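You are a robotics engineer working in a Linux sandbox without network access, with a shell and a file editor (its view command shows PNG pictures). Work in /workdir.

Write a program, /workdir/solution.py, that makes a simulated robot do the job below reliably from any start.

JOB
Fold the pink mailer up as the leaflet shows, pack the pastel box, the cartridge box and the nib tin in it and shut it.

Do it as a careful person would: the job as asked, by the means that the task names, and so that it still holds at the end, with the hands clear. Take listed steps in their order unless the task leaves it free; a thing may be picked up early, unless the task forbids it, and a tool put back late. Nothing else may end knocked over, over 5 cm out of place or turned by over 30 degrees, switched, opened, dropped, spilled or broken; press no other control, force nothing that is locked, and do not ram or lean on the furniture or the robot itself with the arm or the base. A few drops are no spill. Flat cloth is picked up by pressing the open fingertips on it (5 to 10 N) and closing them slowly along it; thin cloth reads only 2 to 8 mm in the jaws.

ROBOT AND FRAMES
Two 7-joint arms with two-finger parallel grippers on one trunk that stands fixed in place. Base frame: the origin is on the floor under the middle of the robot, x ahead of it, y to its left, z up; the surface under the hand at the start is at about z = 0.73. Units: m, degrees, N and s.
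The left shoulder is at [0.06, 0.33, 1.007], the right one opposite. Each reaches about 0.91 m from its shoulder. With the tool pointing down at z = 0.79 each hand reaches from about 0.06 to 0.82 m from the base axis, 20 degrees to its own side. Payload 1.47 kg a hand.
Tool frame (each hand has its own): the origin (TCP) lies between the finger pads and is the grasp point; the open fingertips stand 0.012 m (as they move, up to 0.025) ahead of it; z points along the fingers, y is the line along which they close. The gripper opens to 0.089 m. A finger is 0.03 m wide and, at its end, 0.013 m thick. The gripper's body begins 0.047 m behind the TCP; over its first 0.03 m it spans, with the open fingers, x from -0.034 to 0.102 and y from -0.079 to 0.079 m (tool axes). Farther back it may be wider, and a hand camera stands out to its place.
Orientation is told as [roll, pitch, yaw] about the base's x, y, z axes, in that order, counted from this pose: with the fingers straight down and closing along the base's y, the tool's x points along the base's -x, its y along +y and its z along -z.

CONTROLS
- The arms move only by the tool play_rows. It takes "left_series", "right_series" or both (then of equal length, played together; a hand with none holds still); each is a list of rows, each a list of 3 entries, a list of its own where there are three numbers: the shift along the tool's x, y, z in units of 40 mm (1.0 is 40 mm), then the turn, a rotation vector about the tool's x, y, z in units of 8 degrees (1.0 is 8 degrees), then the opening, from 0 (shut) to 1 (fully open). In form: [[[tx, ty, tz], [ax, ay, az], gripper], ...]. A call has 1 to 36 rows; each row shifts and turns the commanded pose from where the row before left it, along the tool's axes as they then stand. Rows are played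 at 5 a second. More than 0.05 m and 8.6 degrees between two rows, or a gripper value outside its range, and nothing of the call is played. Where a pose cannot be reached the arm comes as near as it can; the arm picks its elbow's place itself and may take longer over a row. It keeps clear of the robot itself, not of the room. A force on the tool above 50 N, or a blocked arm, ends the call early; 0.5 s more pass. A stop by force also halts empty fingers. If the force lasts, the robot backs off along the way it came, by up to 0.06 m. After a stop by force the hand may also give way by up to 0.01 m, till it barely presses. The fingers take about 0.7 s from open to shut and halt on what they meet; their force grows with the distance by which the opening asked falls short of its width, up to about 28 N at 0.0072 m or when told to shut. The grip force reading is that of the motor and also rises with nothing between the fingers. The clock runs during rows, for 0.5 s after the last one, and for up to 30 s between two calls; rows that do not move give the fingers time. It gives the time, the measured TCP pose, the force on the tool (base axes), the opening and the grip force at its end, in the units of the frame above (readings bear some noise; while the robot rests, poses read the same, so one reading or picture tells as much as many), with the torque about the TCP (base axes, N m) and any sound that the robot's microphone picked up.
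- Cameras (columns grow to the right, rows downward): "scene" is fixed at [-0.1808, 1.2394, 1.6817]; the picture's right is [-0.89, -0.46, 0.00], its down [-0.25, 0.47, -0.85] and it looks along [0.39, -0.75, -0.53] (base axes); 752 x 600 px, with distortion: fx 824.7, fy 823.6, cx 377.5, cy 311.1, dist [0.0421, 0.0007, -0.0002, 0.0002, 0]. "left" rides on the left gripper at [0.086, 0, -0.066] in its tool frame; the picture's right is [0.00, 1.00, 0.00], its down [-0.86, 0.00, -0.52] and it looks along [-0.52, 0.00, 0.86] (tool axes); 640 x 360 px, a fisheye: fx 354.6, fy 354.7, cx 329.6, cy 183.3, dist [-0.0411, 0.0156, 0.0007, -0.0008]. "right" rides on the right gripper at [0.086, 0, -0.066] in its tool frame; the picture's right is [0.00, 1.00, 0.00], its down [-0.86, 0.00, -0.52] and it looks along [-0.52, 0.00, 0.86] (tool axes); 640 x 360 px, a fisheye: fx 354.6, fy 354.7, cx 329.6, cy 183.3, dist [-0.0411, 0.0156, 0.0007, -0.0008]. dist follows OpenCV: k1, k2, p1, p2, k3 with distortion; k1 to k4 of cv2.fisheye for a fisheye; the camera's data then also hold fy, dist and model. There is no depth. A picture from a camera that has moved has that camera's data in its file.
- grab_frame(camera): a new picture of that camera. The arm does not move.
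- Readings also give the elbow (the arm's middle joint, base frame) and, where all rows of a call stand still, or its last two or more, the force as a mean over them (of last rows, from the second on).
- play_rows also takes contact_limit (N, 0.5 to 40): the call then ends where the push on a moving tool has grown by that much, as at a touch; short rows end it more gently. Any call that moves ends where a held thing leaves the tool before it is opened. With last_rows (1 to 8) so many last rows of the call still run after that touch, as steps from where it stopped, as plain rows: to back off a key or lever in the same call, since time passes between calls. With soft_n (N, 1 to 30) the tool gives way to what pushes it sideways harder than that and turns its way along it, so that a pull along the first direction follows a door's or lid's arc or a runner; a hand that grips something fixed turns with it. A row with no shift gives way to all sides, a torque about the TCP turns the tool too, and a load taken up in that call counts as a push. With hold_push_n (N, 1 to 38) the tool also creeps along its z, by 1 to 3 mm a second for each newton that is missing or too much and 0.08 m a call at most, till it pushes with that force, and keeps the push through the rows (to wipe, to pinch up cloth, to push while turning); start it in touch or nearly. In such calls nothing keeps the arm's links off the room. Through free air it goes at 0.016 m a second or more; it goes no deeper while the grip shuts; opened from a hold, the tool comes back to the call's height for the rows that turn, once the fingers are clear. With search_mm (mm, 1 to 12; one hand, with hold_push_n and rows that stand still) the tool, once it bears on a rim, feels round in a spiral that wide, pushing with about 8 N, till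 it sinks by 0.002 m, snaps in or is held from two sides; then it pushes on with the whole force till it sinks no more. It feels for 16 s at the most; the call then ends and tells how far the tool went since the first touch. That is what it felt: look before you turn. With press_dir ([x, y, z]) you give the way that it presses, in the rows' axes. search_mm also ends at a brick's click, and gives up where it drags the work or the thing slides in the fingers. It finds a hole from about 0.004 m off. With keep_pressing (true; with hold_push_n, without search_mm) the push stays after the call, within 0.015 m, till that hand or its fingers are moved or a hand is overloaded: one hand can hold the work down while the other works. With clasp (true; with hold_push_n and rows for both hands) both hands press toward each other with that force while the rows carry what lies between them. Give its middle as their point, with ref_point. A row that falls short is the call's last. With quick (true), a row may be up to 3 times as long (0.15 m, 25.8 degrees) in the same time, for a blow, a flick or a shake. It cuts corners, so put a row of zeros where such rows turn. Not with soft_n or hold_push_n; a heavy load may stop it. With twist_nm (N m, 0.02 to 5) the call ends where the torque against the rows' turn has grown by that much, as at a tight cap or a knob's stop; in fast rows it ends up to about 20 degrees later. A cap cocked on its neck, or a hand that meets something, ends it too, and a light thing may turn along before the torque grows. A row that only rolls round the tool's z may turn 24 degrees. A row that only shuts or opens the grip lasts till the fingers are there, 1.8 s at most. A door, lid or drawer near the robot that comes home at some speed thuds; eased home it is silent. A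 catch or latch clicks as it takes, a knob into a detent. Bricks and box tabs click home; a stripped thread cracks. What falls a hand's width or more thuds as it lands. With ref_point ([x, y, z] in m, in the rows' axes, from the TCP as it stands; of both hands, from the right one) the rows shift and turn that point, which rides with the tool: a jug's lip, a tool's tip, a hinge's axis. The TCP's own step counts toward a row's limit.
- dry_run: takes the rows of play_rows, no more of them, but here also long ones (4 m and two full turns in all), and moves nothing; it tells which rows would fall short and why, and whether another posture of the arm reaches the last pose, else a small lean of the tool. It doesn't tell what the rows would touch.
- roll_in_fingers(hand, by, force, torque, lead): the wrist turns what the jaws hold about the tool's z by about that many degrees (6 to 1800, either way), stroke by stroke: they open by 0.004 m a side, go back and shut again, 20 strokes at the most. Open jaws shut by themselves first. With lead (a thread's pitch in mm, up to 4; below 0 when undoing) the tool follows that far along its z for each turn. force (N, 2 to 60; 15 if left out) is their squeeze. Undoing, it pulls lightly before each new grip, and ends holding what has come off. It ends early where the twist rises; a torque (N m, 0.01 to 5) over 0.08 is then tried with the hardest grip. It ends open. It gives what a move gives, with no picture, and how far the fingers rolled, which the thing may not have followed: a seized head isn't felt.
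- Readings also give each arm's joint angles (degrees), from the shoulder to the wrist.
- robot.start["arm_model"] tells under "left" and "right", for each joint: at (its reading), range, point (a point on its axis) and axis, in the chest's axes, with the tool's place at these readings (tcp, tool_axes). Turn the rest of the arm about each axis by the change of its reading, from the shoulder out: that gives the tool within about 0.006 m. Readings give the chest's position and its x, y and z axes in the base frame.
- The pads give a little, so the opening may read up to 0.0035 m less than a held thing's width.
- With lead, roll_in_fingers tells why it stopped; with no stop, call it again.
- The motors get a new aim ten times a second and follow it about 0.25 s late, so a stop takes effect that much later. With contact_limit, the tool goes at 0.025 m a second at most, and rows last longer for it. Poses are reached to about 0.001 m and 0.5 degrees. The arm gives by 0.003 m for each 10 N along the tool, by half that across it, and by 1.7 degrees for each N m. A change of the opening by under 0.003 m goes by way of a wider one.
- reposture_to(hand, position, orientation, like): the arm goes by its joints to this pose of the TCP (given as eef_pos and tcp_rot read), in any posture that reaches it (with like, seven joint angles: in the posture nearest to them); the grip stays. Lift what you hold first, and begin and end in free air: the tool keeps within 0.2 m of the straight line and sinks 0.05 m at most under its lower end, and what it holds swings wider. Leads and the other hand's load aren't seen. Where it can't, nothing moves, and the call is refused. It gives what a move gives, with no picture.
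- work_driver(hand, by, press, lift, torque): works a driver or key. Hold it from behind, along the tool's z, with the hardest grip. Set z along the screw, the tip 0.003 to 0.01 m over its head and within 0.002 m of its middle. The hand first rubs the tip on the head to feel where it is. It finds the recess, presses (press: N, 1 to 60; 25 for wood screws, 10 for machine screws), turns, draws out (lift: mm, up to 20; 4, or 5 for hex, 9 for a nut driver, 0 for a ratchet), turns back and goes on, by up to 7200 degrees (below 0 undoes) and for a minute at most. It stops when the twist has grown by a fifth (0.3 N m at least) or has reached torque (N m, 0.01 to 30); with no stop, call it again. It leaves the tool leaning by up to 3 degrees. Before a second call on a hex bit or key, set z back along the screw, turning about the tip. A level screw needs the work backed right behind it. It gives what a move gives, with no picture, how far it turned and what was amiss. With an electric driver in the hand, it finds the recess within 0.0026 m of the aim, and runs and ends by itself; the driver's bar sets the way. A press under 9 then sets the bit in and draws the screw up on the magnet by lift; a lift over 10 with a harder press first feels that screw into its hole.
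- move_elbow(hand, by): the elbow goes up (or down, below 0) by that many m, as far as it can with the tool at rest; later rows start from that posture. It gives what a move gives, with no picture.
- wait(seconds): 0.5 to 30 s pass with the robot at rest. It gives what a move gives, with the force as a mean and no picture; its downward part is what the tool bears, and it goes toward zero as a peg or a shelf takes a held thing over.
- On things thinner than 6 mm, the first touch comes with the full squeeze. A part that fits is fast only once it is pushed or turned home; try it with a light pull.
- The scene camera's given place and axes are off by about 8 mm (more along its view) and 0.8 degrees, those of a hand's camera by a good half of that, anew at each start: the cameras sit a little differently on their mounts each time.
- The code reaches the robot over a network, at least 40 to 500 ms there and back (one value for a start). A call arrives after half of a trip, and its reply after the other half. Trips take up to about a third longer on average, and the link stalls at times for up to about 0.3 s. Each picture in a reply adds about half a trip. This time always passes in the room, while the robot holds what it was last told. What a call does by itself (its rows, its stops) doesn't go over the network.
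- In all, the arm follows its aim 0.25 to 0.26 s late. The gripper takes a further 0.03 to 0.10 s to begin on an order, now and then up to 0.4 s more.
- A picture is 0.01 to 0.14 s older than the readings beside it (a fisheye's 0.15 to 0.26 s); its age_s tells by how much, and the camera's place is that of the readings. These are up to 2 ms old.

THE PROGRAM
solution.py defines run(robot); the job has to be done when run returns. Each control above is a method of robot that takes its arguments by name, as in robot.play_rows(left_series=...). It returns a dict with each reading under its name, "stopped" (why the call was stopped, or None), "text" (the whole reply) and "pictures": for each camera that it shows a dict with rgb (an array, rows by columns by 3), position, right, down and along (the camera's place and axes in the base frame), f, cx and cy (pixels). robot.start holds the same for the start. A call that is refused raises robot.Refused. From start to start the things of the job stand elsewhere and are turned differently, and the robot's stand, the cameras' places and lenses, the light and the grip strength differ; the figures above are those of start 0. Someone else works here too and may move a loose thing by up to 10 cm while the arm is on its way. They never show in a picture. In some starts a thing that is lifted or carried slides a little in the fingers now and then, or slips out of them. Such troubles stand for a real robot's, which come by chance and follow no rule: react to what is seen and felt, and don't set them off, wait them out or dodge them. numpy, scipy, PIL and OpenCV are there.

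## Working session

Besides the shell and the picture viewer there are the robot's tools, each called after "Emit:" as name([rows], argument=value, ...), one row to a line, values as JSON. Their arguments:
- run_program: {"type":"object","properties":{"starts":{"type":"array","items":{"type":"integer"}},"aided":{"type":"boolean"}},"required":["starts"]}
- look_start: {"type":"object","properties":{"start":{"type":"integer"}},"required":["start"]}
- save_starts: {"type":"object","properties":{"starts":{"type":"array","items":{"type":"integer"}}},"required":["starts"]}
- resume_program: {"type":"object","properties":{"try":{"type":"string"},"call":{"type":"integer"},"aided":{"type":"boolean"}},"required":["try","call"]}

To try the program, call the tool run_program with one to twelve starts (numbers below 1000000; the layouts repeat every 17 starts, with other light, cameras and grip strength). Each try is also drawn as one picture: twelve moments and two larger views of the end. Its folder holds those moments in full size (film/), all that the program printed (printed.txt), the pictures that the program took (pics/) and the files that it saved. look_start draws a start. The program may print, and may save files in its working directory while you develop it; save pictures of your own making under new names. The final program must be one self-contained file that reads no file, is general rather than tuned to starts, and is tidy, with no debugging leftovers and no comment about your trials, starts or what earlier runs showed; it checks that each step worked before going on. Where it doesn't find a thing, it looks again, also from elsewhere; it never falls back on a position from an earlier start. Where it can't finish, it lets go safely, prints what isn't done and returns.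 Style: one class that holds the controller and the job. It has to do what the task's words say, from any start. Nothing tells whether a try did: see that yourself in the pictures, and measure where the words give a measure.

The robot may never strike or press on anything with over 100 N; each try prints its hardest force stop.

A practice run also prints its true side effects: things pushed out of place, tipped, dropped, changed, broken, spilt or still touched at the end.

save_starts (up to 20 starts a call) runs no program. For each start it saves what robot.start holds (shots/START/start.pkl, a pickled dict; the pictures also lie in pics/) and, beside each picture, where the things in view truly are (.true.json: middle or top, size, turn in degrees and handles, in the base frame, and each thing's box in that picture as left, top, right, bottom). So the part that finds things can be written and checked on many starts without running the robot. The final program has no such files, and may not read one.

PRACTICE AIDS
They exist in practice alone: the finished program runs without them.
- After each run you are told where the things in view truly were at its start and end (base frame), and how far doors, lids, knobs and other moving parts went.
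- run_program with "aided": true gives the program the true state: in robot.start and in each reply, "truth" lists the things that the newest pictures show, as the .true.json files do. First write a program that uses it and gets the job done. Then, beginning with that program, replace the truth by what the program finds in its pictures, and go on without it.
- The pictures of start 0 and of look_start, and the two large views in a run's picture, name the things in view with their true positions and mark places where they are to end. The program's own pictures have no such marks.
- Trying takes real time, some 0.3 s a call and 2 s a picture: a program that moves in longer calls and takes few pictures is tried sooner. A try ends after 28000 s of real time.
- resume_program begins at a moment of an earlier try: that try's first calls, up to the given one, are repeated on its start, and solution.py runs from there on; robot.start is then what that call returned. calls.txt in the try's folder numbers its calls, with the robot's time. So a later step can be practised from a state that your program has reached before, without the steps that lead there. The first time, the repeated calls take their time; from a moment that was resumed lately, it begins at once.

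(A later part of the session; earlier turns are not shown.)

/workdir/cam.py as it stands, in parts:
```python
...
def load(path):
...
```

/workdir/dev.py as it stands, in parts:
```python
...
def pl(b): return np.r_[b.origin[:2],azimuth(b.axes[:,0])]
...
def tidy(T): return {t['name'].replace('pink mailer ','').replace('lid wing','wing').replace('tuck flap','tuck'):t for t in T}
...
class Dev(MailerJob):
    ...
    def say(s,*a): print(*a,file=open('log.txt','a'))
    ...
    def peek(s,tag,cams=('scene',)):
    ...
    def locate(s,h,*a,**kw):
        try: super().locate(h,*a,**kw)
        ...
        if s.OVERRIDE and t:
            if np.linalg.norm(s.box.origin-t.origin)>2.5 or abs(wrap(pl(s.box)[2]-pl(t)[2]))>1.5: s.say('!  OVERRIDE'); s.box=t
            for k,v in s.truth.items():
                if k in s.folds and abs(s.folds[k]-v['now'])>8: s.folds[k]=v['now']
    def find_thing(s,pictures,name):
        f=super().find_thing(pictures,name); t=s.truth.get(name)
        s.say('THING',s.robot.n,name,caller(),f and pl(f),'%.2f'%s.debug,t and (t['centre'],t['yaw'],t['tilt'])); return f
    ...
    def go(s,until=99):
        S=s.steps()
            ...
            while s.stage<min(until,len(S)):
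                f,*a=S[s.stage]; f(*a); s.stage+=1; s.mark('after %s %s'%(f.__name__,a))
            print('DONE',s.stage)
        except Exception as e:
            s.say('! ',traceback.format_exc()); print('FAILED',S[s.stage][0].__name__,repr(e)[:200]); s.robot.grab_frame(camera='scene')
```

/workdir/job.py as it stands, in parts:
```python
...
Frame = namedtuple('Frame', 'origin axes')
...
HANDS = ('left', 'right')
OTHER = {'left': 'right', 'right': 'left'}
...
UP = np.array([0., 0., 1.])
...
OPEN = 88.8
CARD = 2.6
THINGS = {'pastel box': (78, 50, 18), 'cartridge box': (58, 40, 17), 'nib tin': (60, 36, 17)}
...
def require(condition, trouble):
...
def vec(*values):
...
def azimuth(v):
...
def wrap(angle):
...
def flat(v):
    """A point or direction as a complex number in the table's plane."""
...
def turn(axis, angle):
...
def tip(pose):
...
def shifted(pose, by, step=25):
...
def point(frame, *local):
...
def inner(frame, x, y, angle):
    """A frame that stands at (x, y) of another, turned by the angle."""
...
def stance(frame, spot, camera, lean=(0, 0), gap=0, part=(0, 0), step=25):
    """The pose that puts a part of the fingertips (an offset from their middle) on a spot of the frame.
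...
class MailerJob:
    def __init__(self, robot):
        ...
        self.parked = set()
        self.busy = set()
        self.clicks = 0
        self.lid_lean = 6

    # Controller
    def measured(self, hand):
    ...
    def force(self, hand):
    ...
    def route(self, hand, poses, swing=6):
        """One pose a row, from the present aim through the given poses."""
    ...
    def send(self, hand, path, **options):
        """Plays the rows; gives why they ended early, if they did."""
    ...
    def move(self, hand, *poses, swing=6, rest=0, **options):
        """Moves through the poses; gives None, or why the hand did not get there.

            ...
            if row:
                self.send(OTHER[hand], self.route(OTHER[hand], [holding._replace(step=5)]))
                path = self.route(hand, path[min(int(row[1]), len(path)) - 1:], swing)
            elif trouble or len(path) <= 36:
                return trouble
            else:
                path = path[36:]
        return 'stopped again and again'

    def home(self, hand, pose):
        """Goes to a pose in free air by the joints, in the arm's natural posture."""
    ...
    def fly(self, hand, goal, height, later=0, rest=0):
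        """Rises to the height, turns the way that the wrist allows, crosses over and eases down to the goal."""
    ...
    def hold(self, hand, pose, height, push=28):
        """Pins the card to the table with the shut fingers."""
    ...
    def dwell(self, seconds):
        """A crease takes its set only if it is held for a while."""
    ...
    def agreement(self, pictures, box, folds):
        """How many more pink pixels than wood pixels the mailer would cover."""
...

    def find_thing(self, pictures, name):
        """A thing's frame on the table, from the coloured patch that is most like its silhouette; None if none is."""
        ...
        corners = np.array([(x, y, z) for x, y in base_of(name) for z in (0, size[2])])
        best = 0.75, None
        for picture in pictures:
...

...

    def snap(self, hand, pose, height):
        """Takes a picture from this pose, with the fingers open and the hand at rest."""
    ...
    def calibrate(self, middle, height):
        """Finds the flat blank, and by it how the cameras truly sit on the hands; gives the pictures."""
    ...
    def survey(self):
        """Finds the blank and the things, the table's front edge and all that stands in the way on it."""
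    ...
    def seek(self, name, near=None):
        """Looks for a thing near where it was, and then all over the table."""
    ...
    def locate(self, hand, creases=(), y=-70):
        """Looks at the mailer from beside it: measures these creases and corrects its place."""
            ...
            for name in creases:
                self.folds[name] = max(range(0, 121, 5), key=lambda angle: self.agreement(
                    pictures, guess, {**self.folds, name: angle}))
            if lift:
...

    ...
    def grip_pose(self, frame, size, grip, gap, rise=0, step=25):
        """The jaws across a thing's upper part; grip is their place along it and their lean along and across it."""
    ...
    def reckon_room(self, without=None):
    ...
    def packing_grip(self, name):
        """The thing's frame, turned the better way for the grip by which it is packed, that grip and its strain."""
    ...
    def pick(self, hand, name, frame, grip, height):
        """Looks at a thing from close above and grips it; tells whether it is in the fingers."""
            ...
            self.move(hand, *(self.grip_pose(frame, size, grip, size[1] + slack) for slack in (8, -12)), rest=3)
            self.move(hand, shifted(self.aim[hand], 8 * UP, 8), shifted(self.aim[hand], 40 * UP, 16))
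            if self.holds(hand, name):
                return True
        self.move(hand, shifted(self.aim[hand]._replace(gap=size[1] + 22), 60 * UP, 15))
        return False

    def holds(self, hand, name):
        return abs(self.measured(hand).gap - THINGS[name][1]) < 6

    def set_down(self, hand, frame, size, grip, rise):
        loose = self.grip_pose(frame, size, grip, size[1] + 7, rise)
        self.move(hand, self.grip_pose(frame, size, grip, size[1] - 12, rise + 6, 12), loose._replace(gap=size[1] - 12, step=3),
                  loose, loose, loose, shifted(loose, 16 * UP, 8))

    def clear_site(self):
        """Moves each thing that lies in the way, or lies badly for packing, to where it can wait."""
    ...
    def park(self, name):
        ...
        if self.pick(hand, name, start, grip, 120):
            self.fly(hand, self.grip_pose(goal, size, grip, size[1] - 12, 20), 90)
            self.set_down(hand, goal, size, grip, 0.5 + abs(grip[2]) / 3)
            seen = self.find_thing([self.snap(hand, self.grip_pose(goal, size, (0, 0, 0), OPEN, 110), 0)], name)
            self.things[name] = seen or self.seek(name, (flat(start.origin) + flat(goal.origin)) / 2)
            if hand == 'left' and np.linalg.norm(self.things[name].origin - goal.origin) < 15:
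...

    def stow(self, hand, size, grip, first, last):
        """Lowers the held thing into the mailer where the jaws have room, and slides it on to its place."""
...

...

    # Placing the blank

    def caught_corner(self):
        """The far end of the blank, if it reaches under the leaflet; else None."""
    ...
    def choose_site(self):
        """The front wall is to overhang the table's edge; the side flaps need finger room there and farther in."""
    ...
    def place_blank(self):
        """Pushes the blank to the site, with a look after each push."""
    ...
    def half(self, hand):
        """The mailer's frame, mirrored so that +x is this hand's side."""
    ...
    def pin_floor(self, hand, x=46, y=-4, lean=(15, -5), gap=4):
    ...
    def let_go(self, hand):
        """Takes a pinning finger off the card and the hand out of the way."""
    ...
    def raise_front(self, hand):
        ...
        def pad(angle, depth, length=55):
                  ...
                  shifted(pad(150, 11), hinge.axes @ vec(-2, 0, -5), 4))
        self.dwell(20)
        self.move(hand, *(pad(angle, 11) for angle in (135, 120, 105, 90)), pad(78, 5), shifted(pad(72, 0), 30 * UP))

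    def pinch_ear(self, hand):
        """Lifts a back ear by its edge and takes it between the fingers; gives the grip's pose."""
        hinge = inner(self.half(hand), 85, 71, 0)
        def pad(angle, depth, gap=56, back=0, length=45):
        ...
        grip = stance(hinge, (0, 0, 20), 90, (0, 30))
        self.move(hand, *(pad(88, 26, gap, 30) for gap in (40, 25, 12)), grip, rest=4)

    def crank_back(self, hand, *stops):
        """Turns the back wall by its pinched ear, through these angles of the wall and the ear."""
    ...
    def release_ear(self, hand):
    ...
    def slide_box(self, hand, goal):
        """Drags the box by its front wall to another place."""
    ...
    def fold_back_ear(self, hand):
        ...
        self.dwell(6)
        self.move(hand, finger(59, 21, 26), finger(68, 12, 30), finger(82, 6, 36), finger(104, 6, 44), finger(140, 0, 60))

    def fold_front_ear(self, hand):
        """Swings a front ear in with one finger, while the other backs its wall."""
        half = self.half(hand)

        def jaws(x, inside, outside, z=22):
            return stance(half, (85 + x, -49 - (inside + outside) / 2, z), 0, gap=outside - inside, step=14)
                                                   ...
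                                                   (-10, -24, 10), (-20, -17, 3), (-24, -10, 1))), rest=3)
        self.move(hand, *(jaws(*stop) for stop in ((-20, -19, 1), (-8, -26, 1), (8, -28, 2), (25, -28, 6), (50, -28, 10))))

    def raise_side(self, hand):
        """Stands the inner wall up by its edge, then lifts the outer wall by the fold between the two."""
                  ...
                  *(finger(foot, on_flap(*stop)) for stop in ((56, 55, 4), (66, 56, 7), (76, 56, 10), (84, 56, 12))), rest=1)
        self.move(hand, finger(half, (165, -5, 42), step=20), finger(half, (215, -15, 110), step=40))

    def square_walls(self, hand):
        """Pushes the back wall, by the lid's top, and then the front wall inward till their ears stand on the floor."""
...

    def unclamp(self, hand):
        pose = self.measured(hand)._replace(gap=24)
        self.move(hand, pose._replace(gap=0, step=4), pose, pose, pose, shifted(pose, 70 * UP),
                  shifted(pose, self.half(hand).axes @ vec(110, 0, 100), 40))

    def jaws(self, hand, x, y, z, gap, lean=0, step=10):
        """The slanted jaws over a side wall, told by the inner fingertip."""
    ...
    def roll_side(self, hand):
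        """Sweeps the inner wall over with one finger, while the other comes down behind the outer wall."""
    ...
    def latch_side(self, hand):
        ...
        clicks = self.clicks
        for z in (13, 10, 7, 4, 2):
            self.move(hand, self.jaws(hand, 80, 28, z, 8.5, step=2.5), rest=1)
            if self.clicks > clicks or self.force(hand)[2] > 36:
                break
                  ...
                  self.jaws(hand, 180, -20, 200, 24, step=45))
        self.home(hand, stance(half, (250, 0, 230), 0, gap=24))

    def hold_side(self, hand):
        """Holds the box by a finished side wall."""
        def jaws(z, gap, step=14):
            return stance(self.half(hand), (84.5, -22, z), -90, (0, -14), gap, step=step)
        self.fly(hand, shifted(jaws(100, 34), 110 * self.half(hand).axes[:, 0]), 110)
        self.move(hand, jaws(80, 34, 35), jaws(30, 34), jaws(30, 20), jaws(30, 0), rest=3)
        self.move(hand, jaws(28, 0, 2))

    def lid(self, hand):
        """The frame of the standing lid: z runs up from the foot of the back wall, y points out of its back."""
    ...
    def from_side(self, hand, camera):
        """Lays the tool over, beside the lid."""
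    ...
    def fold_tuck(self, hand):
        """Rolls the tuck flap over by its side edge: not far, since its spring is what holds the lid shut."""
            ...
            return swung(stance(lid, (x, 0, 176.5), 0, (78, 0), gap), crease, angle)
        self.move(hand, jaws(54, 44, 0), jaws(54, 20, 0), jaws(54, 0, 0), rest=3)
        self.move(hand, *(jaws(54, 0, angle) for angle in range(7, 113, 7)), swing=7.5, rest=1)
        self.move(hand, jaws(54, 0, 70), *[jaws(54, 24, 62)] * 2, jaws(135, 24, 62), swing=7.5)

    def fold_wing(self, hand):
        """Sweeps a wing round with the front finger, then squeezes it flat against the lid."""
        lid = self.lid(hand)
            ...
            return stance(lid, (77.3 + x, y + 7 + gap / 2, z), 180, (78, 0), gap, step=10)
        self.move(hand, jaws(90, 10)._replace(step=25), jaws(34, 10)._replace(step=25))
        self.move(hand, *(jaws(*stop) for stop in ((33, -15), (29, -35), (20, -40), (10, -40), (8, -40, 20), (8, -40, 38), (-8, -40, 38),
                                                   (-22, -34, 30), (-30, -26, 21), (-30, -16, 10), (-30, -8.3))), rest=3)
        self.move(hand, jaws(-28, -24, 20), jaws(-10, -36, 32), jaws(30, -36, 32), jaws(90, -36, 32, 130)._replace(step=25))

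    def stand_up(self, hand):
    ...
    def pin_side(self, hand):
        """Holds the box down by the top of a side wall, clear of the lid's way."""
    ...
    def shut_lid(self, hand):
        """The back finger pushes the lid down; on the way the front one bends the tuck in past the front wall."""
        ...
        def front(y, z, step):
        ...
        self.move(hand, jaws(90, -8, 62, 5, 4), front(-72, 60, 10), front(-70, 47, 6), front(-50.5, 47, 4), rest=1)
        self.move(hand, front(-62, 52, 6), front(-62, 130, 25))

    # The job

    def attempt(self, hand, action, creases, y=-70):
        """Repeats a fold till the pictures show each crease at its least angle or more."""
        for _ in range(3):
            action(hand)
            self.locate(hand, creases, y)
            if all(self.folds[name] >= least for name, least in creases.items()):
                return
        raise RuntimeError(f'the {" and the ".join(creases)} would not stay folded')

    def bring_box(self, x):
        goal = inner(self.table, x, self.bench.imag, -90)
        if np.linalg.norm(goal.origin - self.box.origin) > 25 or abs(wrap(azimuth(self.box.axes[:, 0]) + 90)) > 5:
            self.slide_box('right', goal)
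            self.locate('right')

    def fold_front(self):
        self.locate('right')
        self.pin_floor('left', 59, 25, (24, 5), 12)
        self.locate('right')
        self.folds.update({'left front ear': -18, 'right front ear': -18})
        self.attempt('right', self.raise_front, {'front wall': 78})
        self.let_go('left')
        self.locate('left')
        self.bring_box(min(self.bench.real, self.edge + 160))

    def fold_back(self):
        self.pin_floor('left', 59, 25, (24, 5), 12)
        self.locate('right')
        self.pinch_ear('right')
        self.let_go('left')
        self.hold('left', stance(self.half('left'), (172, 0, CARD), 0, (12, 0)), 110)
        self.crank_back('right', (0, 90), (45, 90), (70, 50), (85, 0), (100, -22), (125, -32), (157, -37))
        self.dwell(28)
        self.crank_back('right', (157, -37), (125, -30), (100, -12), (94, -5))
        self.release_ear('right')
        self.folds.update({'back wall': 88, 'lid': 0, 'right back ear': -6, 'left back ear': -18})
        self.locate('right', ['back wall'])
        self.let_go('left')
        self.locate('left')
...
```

```bash
cd /workdir; cat > /tmp/p1.py <<'EOF'
import re
s=open('job.py').read()
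def rep(a,b,n=1):
    global s
    assert s.count(a)>=1,(a,s.count(a))
    if n==1: assert s.count(a)==1,(a,s.count(a))
    s=s.replace(a,b)
rep("""        self.busy = set()
        self.clicks = 0
""","""        self.busy = set()
        self.load = {}
        self.clicks = 0
""")
rep("""                self.send(OTHER[hand], self.route(OTHER[hand], [holding._replace(step=5)]))
                path = self.route(hand, path[min(int(row[1]), len(path)) - 1:], swing)
            elif""","""                self.send(OTHER[hand], self.route(OTHER[hand], [holding._replace(step=5)]))
                path = self.route(hand, path[min(int(row[1]), len(path)) - 1:], swing)
            if hand in self.load and abs(self.measured(hand).gap - self.load[hand]) > 6:
                del self.load[hand]
                return 'dropped'
            if row:
                continue
            if""")
rep("""                return trouble
            else:
                path = path[36:]
""","""                return trouble
            path = path[36:]
""")
rep("""                self.folds[name] = max(range(0, 121, 5), key=lambda angle: self.agreement(
                    pictures, guess, {**self.folds, name: angle}))""",
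"""                self.folds[name] = max(self.folds[name] + np.arange(-120, 16, 5), key=lambda angle: self.agreement(
                    pictures, guess, {**self.folds, name: max(angle, -20)}) - 4 * abs(angle - self.folds[name]))""")
# carrying
rep("""            self.move(hand, shifted(self.aim[hand], 8 * UP, 8), shifted(self.aim[hand], 40 * UP, 16))
            if self.holds(hand, name):
                return True
""","""            self.load[hand] = size[1]
            self.move(hand, shifted(self.aim[hand], 8 * UP, 8), shifted(self.aim[hand], 40 * UP, 16))
            if hand in self.load:
                return True
""")
rep("""    def holds(self, hand, name):
        return abs(self.measured(hand).gap - THINGS[name][1]) < 6

""","")
rep("""        loose = self.grip_pose(frame, size, grip, size[1] + 7, rise)
        self.move(hand, self.grip_pose(frame, size, grip, size[1] - 12, rise + 6, 12), loose._replace(gap=size[1] - 12, step=3),
                  loose, loose, loose, shifted(loose, 16 * UP, 8))
""","""        \"\"\"Lowers the held thing to this height, or till it touches, and opens the fingers.\"\"\"
        self.move(hand, self.grip_pose(frame, size, grip, size[1] - 12, rise, 4), contact_limit=6)
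        self.load.pop(hand, None)
        loose = self.aim[hand]._replace(gap=size[1] + 7)
        self.move(hand, loose, loose, loose, shifted(loose, 16 * UP, 8))
""")
rep("""            self.fly(hand, self.grip_pose(goal, size, grip, size[1] - 12, 20), 90)
            self.set_down(hand, goal, size, grip, 0.5 + abs(grip[2]) / 3)
            seen = self.find_thing([self.snap(hand, self.grip_pose(goal, size, (0, 0, 0), OPEN, 110), 0)], name)
""","""            if not self.fly(hand, self.grip_pose(goal, size, grip, size[1] - 12, 20), 90):
                self.set_down(hand, goal, size, grip, 0.5 + abs(grip[2]) / 3)
            seen = self.find_thing([self.snap(hand, self.grip_pose(goal, size, (0, 0, 0), OPEN, 110), 100)], name)
""")
a=s.index("    def stow("); b=s.index("    # Placing the blank")
s=s[:a]+'''    def stow(self, name, grip, x, rise):
        """Carries the held thing in under the tuck, and sets it down where the jaws have room."""
        size = THINGS[name]

        def place(x, y):
            return Frame(point(self.box, x, y, CARD), self.box.axes @ turn(UP, -90))

        def held(x, y, rise):
            return self.grip_pose(place(x, y), size, grip, size[1] - 12, rise, 20)
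        entry, depth = size[0] / 2 - 48, size[0] / 2 - 36
        if not (self.fly('left', held(-235, -30, 75), 90) or
                self.move('left', held(-140, -44, 75), held(x, -44, 75), held(x, entry, 70), held(x, entry, 30), held(x, depth, 20))):
            self.set_down('left', place(x, depth), size, grip, rise)
        self.leave_box()

    def leave_box(self):
        x, y, z = (tip(self.aim['left']) - self.box.origin) @ self.box.axes
        if abs(x) < 160 and abs(y) < 100:
            self.move('left', *(stance(self.box, spot, -90, (0, -12), self.aim['left'].gap)
                                for spot in ((x, min(y, -25), max(z, 45)), (x, -35, max(z, 80)), (x, -80, 110))))

    def packed_at(self, name):
        """Looks down into the mailer; gives the thing's place across it, or None if it is not in there."""
        frame = self.find_thing([self.snap('left', stance(self.box, (0, 10, 205), -90), 205)], name, 0.6)
        if frame:
            x, y, _ = (frame.origin - self.box.origin) @ self.box.axes
            if abs(x) < 66 and abs(y) < 36:
                return x
        return None

    def shove(self, name, start, goal):
        """Slides a thing along the mailer's floor with the shut fingers, to make room for the next."""
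        size = THINGS[name]

        def finger(x, back, depth, step=4):
            spot = (x - np.sign(goal) * (size[1] / 2 + back), -22, CARD + size[2] - depth)
            return stance(self.box, spot, -90, (0, -12), 0, (0, -15), step)
        self.fly('left', stance(self.box, (start, -80, 110), -90, (0, -12)), 205)
        self.move('left', shifted(finger(start, 10, -60, 25), -10 * self.box.axes[:, 1]), finger(start, 10, -6, 15), finger(start, 10, 3),
                  finger(start, 3, 3), finger(start, 6, 3), finger(start, 6, 9), finger(goal, 12.2, 9, 6), rest=1)
        self.move('left', finger(goal, 16, 9), finger(goal, 16, -8, 8))
        self.leave_box()

'''+s[b:]
rep("def find_thing(self, pictures, name):","def find_thing(self, pictures, name, likeness=0.75):")
rep("best = 0.75, None","best = likeness, None")
# folding
rep("""        self.dwell(20)
        self.move(hand, *(pad(angle, 11) for angle in (135, 120, 105, 90)), pad(78, 5), shifted(pad(72, 0), 30 * UP))
""","""        self.dwell(30)
        self.move(hand, *(pad(angle, 11) for angle in (135, 120, 105, 90)), pad(78, 5), shifted(pad(72, 0), 30 * UP))
        self.folds.update({'front wall': 90, 'left front ear': -18, 'right front ear': -18})
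""")
rep('''takes it between the fingers; gives the grip's pose."""''','''takes it between the fingers; tells whether it is there."""''')
rep("""        self.move(hand, *(pad(88, 26, gap, 30) for gap in (40, 25, 12)), grip, rest=4)
""","""        self.move(hand, *(pad(88, 26, gap, 30) for gap in (40, 25, 12)), grip, rest=4)
        return self.measured(hand).gap > CARD / 2
""")
rep("""finger(104, 6, 44), finger(140, 0, 60))
""","""finger(104, 6, 44), finger(140, 0, 60))
        self.folds.update({hand + ' back ear': 84, 'back wall': 78})
""")
rep("""(25, -28, 6), (50, -28, 10))))
""","""(25, -28, 6), (50, -28, 10))))
        self.folds[hand + ' front ear'] = 90
""")
rep("""finger(half, (215, -15, 110), step=40))
""","""finger(half, (215, -15, 110), step=40))
        self.folds.update({hand + ' outer wall': 40, hand + ' wall top': 12, hand + ' inner wall': 68})
""")
a=s.index("    def square_walls("); b=s.index("    def unclamp(")
s=s[:a]+'''    def square_back(self, hand):
        """Pushes the back wall inward, by the lid's top, till its ears stand on the floor."""
        def behind(y, z):
            return stance(self.half(hand), (0, y, z), 0, part=(0, -12), step=14)
        self.fly(hand, behind(125, 215), 215)
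        self.move(hand, behind(125, 180), behind(26, 180), rest=8)
        self.move(hand, behind(80, 180), behind(80, 215))
        self.fly(hand, stance(self.half(hand), (170, -20, 215), 0), 215)
        self.folds.update({'back wall': 88, 'lid': 1})

'''+s[b:]
rep("""        half = self.half(hand)
        self.move(hand, *(self.jaws(hand, 91 - gap""","""        half = self.half(hand)
        self.roll_side(hand)
        self.move(hand, *(self.jaws(hand, 91 - gap""")
rep("for z in (13, 10, 7, 4, 2):","for z in (13, 10, 7, 4, 2, 0):")
rep("self.force(hand)[2] > 36","self.force(hand)[2] > 40")
rep("""        self.home(hand, stance(half, (250, 0, 230), 0, gap=24))
""","""        self.home(hand, stance(half, (250, 0, 230), 0, gap=24))
        self.folds.update(zip((hand + ' outer wall', hand + ' wall top', hand + ' inner wall'),
                              (90, 83, 97) if self.clicks > clicks else (55, 37, 73)))
""")
rep('''        """Holds the box by a finished side wall."""
''','''        """Holds the box by a finished side wall."""
        self.busy.add(hand)
''')
rep("""        self.move(hand, jaws(28, 0, 2))
""","""        self.move(hand, jaws(28, 0, 2))
        require(abs(self.measured(hand).gap - 9.5) < 3, f'the {hand} wall is not in the fingers')
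""")
rep("""                  shifted(pose, self.half(hand).axes @ vec(110, 0, 100), 40))
""","""                  shifted(pose, self.half(hand).axes @ vec(110, 0, 100), 40))
        self.busy.discard(hand)
""")
rep("""        self.move(hand, jaws(54, 44, 0), jaws(54, 20, 0), jaws(54, 0, 0), rest=3)
""","""        self.move(hand, jaws(54, 44, 0), jaws(54, 20, 0), jaws(54, 0, 0), rest=3)
        require(self.measured(hand).gap > CARD / 2, 'the tuck flap is not in the fingers')
""")
rep("""jaws(135, 24, 62), swing=7.5)
""","""jaws(135, 24, 62), swing=7.5)
        self.move(hand, *(stance(lid, (170, 0, 170), camera, (78, 0), 24, step=40) for camera in (0, 90, 180)), swing=20, quick=True)
        self.folds['tuck'] = 58
""")
rep("""        self.move(hand, jaws(90, 10)._replace(step=25), jaws(34, 10)._replace(step=25))
        self.move(hand, *(jaws(*stop) for stop in ((33, -15), (29, -35), (20, -40), (10, -40), (8, -40, 20), (8, -40, 38), (-8, -40, 38),
                                                   (-22, -34, 30), (-30, -26, 21), (-30, -16, 10), (-30, -8.3))), rest=3)
        self.move(hand, jaws(-28, -24, 20), jaws(-10, -36, 32), jaws(30, -36, 32), jaws(90, -36, 32, 130)._replace(step=25))
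""","""        sweep = ((33, -15), (29, -35), (20, -40), (10, -40), (8, -40, 20), (8, -40, 38), (-8, -40, 38), (-22, -34, 30), (-30, -26, 21),
                 (-30, -16, 10), (-30, -8.3))
        for _ in range(3):
            self.move(hand, jaws(90, 10)._replace(step=25), jaws(34, 10)._replace(step=25))
            self.move(hand, *(jaws(*stop) for stop in sweep), rest=3)
            doubled = self.measured(hand).gap > 1.7 * CARD
            self.move(hand, jaws(-28, -24, 20), jaws(-10, -36, 32), jaws(30, -36, 32), jaws(90, -36, 32, 130)._replace(step=25))
            if doubled:
                self.folds[hand + ' wing'] = 94
                return
        raise RuntimeError(f'the {hand} wing would not fold')
""")
rep("""        self.move(hand, front(-62, 52, 6), front(-62, 130, 25))
""","""        self.move(hand, front(-62, 52, 6), front(-62, 130, 25))
        self.folds.update({'lid': 90, 'tuck': 88, 'front wall': 89, 'back wall': 90})
""")
a=s.index("    # The job")
s=s[:a]+'''    # The job

    def attempt(self, hand, action, crease, least, y=-70, remedy=None):
        """Repeats a fold till the pictures show its crease at the least angle or more."""
        for again in range(3):
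            if again and remedy:
                remedy(hand)
            action(hand)
            self.locate(hand, [crease], y)
            if self.folds[crease] >= least:
                return
        raise RuntimeError(f'the {crease} would not stay folded')

    def bring_box(self, x):
        goal = inner(self.table, x, self.bench.imag, -90)
        for _ in range(3):
            if np.linalg.norm(goal.origin - self.box.origin) < 25 and abs(wrap(azimuth(self.box.axes[:, 0]) + 90)) < 5:
                return
            self.slide_box('right', goal)
            self.locate('right')
        raise RuntimeError('the mailer could not be slid to where the hands have room')

    def prepare(self):
        self.survey()
        require(self.caught_corner() is None, 'the blank is caught under the leaflet')
        self.choose_site()
        self.clear_site()
        self.place_blank()
        self.calibrate(self.site, 220)

    def fold_front(self):
        self.locate('right')
        self.pin_floor('left', 59, 25, (24, 5), 12)
        self.locate('right')
        self.attempt('right', self.raise_front, 'front wall', 78)
        self.let_go('left')
        self.locate('left')
        self.bring_box(min(self.bench.real, self.edge + 160))

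    def fold_back(self):
        self.pin_floor('left', 59, 25, (24, 5), 12)
        for tries in range(3):
            self.locate('right')
            if self.pinch_ear('right'):
                break
            self.release_ear('right')
            require(tries < 2, 'the back wall could not be taken by its ear')
        self.let_go('left')
        self.hold('left', stance(self.half('left'), (172, 0, CARD), 0, (12, 0)), 110)
        self.crank_back('right', (0, 90), (45, 90), (70, 50), (85, 0), (100, -22), (125, -32), (157, -37))
        self.dwell(28)
        self.crank_back('right', (157, -37), (125, -30), (100, -12), (94, -5))
        self.release_ear('right')
        self.folds.update({'back wall': 88, 'lid': 0, 'right back ear': -6, 'left back ear': -18})
        self.locate('right', ['back wall'])
        require(self.folds['back wall'] > 70, 'the back wall would not stay up')
        self.let_go('left')
        self.locate('left')
        self.bring_box(self.bench.real)

    def fold_ears(self, hand):
        self.pin_floor(OTHER[hand])
        self.locate(hand)
        self.attempt(hand, self.fold_back_ear, hand + ' back ear', 65)
        self.attempt(hand, self.fold_front_ear, hand + ' front ear', 65, 40)
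        if hand == 'right':
            self.let_go('left')
            self.locate('left')

    def fold_side(self, hand):
        if hand == 'left':
            self.square_back(hand)
        else:
            self.pin_floor('left')
        self.locate(hand)
        self.attempt(hand, self.raise_side, hand + ' outer wall', 22)
        self.attempt(hand, self.latch_side, hand + ' outer wall', 78, remedy=self.square_back)
        self.let_go(OTHER[hand])
        self.locate(OTHER[hand])

    def fold_lid_flaps(self):
        for hand in HANDS:
            self.hold_side(OTHER[hand])
            self.locate(hand)
            self.from_side(hand, 0 if hand == 'left' else 180)
            if hand == 'left':
                self.fold_tuck(hand)
            self.fold_wing(hand)
            self.unclamp(OTHER[hand])
            self.stand_up(hand)
            self.locate(hand)

    def pack_thing(self, name, entry, goal):
        for _ in range(6):
            self.reckon_room(name)
            frame, grip, _ = self.packing_grip(name)
            if not self.pick('left', name, frame, grip, 185):
                continue
            self.stow(name, grip, entry, 0.5 if entry != goal else 13.5)
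            x = self.packed_at(name)
            if x is not None:
                del self.things[name]
                if entry != goal:
                    self.shove(name, x, goal)
                return
            self.things[name] = self.seek(name, flat(point(self.box, -200, 0, 0)))
        raise RuntimeError(f'the {name} could not be packed')

    def pack(self):
        self.pin_side('right')
        for name, entry, goal in (('pastel box', -14, -44.5), ('cartridge box', 20, 49.5), ('nib tin', 5, 5)):
            self.locate('left')
            self.pack_thing(name, entry, goal)

    def shut(self):
        self.locate('left')
        self.shut_lid('left')
        self.let_go('right')
        self.locate('right', ['lid'])
        require(self.folds['lid'] > 75, 'the lid would not stay shut')

    def steps(self):
        return [('laying the blank out', self.prepare), ('the front wall', self.fold_front), ('the back wall', self.fold_back),
                ('the right ears', self.fold_ears, 'right'), ('the left ears', self.fold_ears, 'left'),
                ('the left wall', self.fold_side, 'left'), ('the right wall', self.fold_side, 'right'),
                ('the tuck flap and wings', self.fold_lid_flaps), ('packing', self.pack), ('shutting the lid', self.shut)]

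    def withdraw(self):
        """Sets down what is held, opens the fingers and draws both hands back."""
        for hand in HANDS:
            if self.load.pop(hand, None):
                self.move(hand, shifted(self.aim[hand], -140 * UP, 5), contact_limit=5)
            pose = self.measured(hand)
            pose = pose._replace(gap=min(OPEN, pose.gap + 14))
            if tip(pose)[2] < self.table.origin[2] + 200:
                self.move(hand, pose, pose, shifted(pose, -100 * pose.R[:, 2], 15))

    def work(self):
        steps = self.steps()
        for number, (_, step, *arguments) in enumerate(steps):
            try:
                step(*arguments)
            except (RuntimeError, self.robot.Refused) as trouble:
                self.withdraw()
                print(f'Stopped: {trouble}. Not done: {", ".join(step[0] for step in steps[number:])}.')
                return
        print('The mailer is folded, packed and shut.')


def run(robot):
    MailerJob(robot).work()
'''
open('job.py','w').write(s)
d=open('dev.py').read()
d=d.replace("f,*a=S[s.stage]","_,f,*a=S[s.stage]").replace("S[s.stage][0].__name__","S[s.stage][0]")
d=d.replace("""    def find_thing(s,pictures,name):
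        f=super().find_thing(pictures,name)""","""    def set_down(s,h,frame,size,grip,rise):
        t=tidy(s.robot.grab_frame(camera=h).get('truth',[]))
        for k in THINGS:
            if THINGS[k]==size and k in t:
                m=s.measured(h); want=s.grip_pose(frame,size,grip,size[1]-12)
                s.say('INHAND',s.robot.n,k,'off',((1000*vec(*t[k]['centre'])-m.p)@m.R-(point(frame,0,0,size[2]/2)-want.p)@want.R),'yaw',round(wrap(2*(t[k]['yaw']-azimuth(frame.axes[:,0])))/2),'tilt',t[k]['tilt'])
        super().set_down(h,frame,size,grip,rise)
    def find_thing(s,pictures,name,*a):
        f=super().find_thing(pictures,name,*a)""")
d=d.replace("            print('DONE',s.stage)","            s.peek('end',('scene','right')); print('DONE',s.stage)")
d=d.replace("            if np.linalg.norm(s.box.origin-t.origin)>2.5 or abs(wrap(pl(s.box)[2]-pl(t)[2]))>1.5: s.say('!  OVERRIDE'); s.box=t","            if np.linalg.norm(s.box.origin-t.origin)>4 or abs(wrap(pl(s.box)[2]-pl(t)[2]))>2.5: s.say('!  OVERRIDE'); s.box=t")
d=d.replace("if k in s.folds and abs(s.folds[k]-v['now'])>8: s.folds[k]=v['now']","if k in s.folds and abs(s.folds[k]-v['now'])>18: s.say('!  FOLD',k,round(s.folds[k]),v['now']); s.folds[k]=v['now']")
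open('dev.py','w').write(d)
EOF
python3 /tmp/p1.py && python3 -c "import dev" && cat > solution.py <<'EOF'
import sys; sys.path.insert(0,'/workdir')
from dev import Dev
def run(robot): Dev(robot).go(10)
EOF
sed -n '/def move/,/def home/p' job.py
```

```text
    def move(self, hand, *poses, swing=6, rest=0, **options):
        """Moves through the poses; gives None, or why the hand did not get there.

        Card that slides off a finger ends a call and slackens both hands, so then both take up their aims again.
        """
        path = self.route(hand, poses, swing)
        path += [path[-1]] * rest
        for _ in range(12):
            holding = self.aim[OTHER[hand]]
            trouble = self.send(hand, path[:36], **options)
            row = re.search(r'row (\d+).*left the tool', self.reply['text'])
            if row:
                self.send(OTHER[hand], self.route(OTHER[hand], [holding._replace(step=5)]))
                path = self.route(hand, path[min(int(row[1]), len(path)) - 1:], swing)
            if hand in self.load and abs(self.measured(hand).gap - self.load[hand]) > 6:
                del self.load[hand]
                return 'dropped'
            if row:
                continue
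            if trouble or len(path) <= 36:
                return trouble
            path = path[36:]
        return 'stopped again and again'

    def home(self, hand, pose):
```

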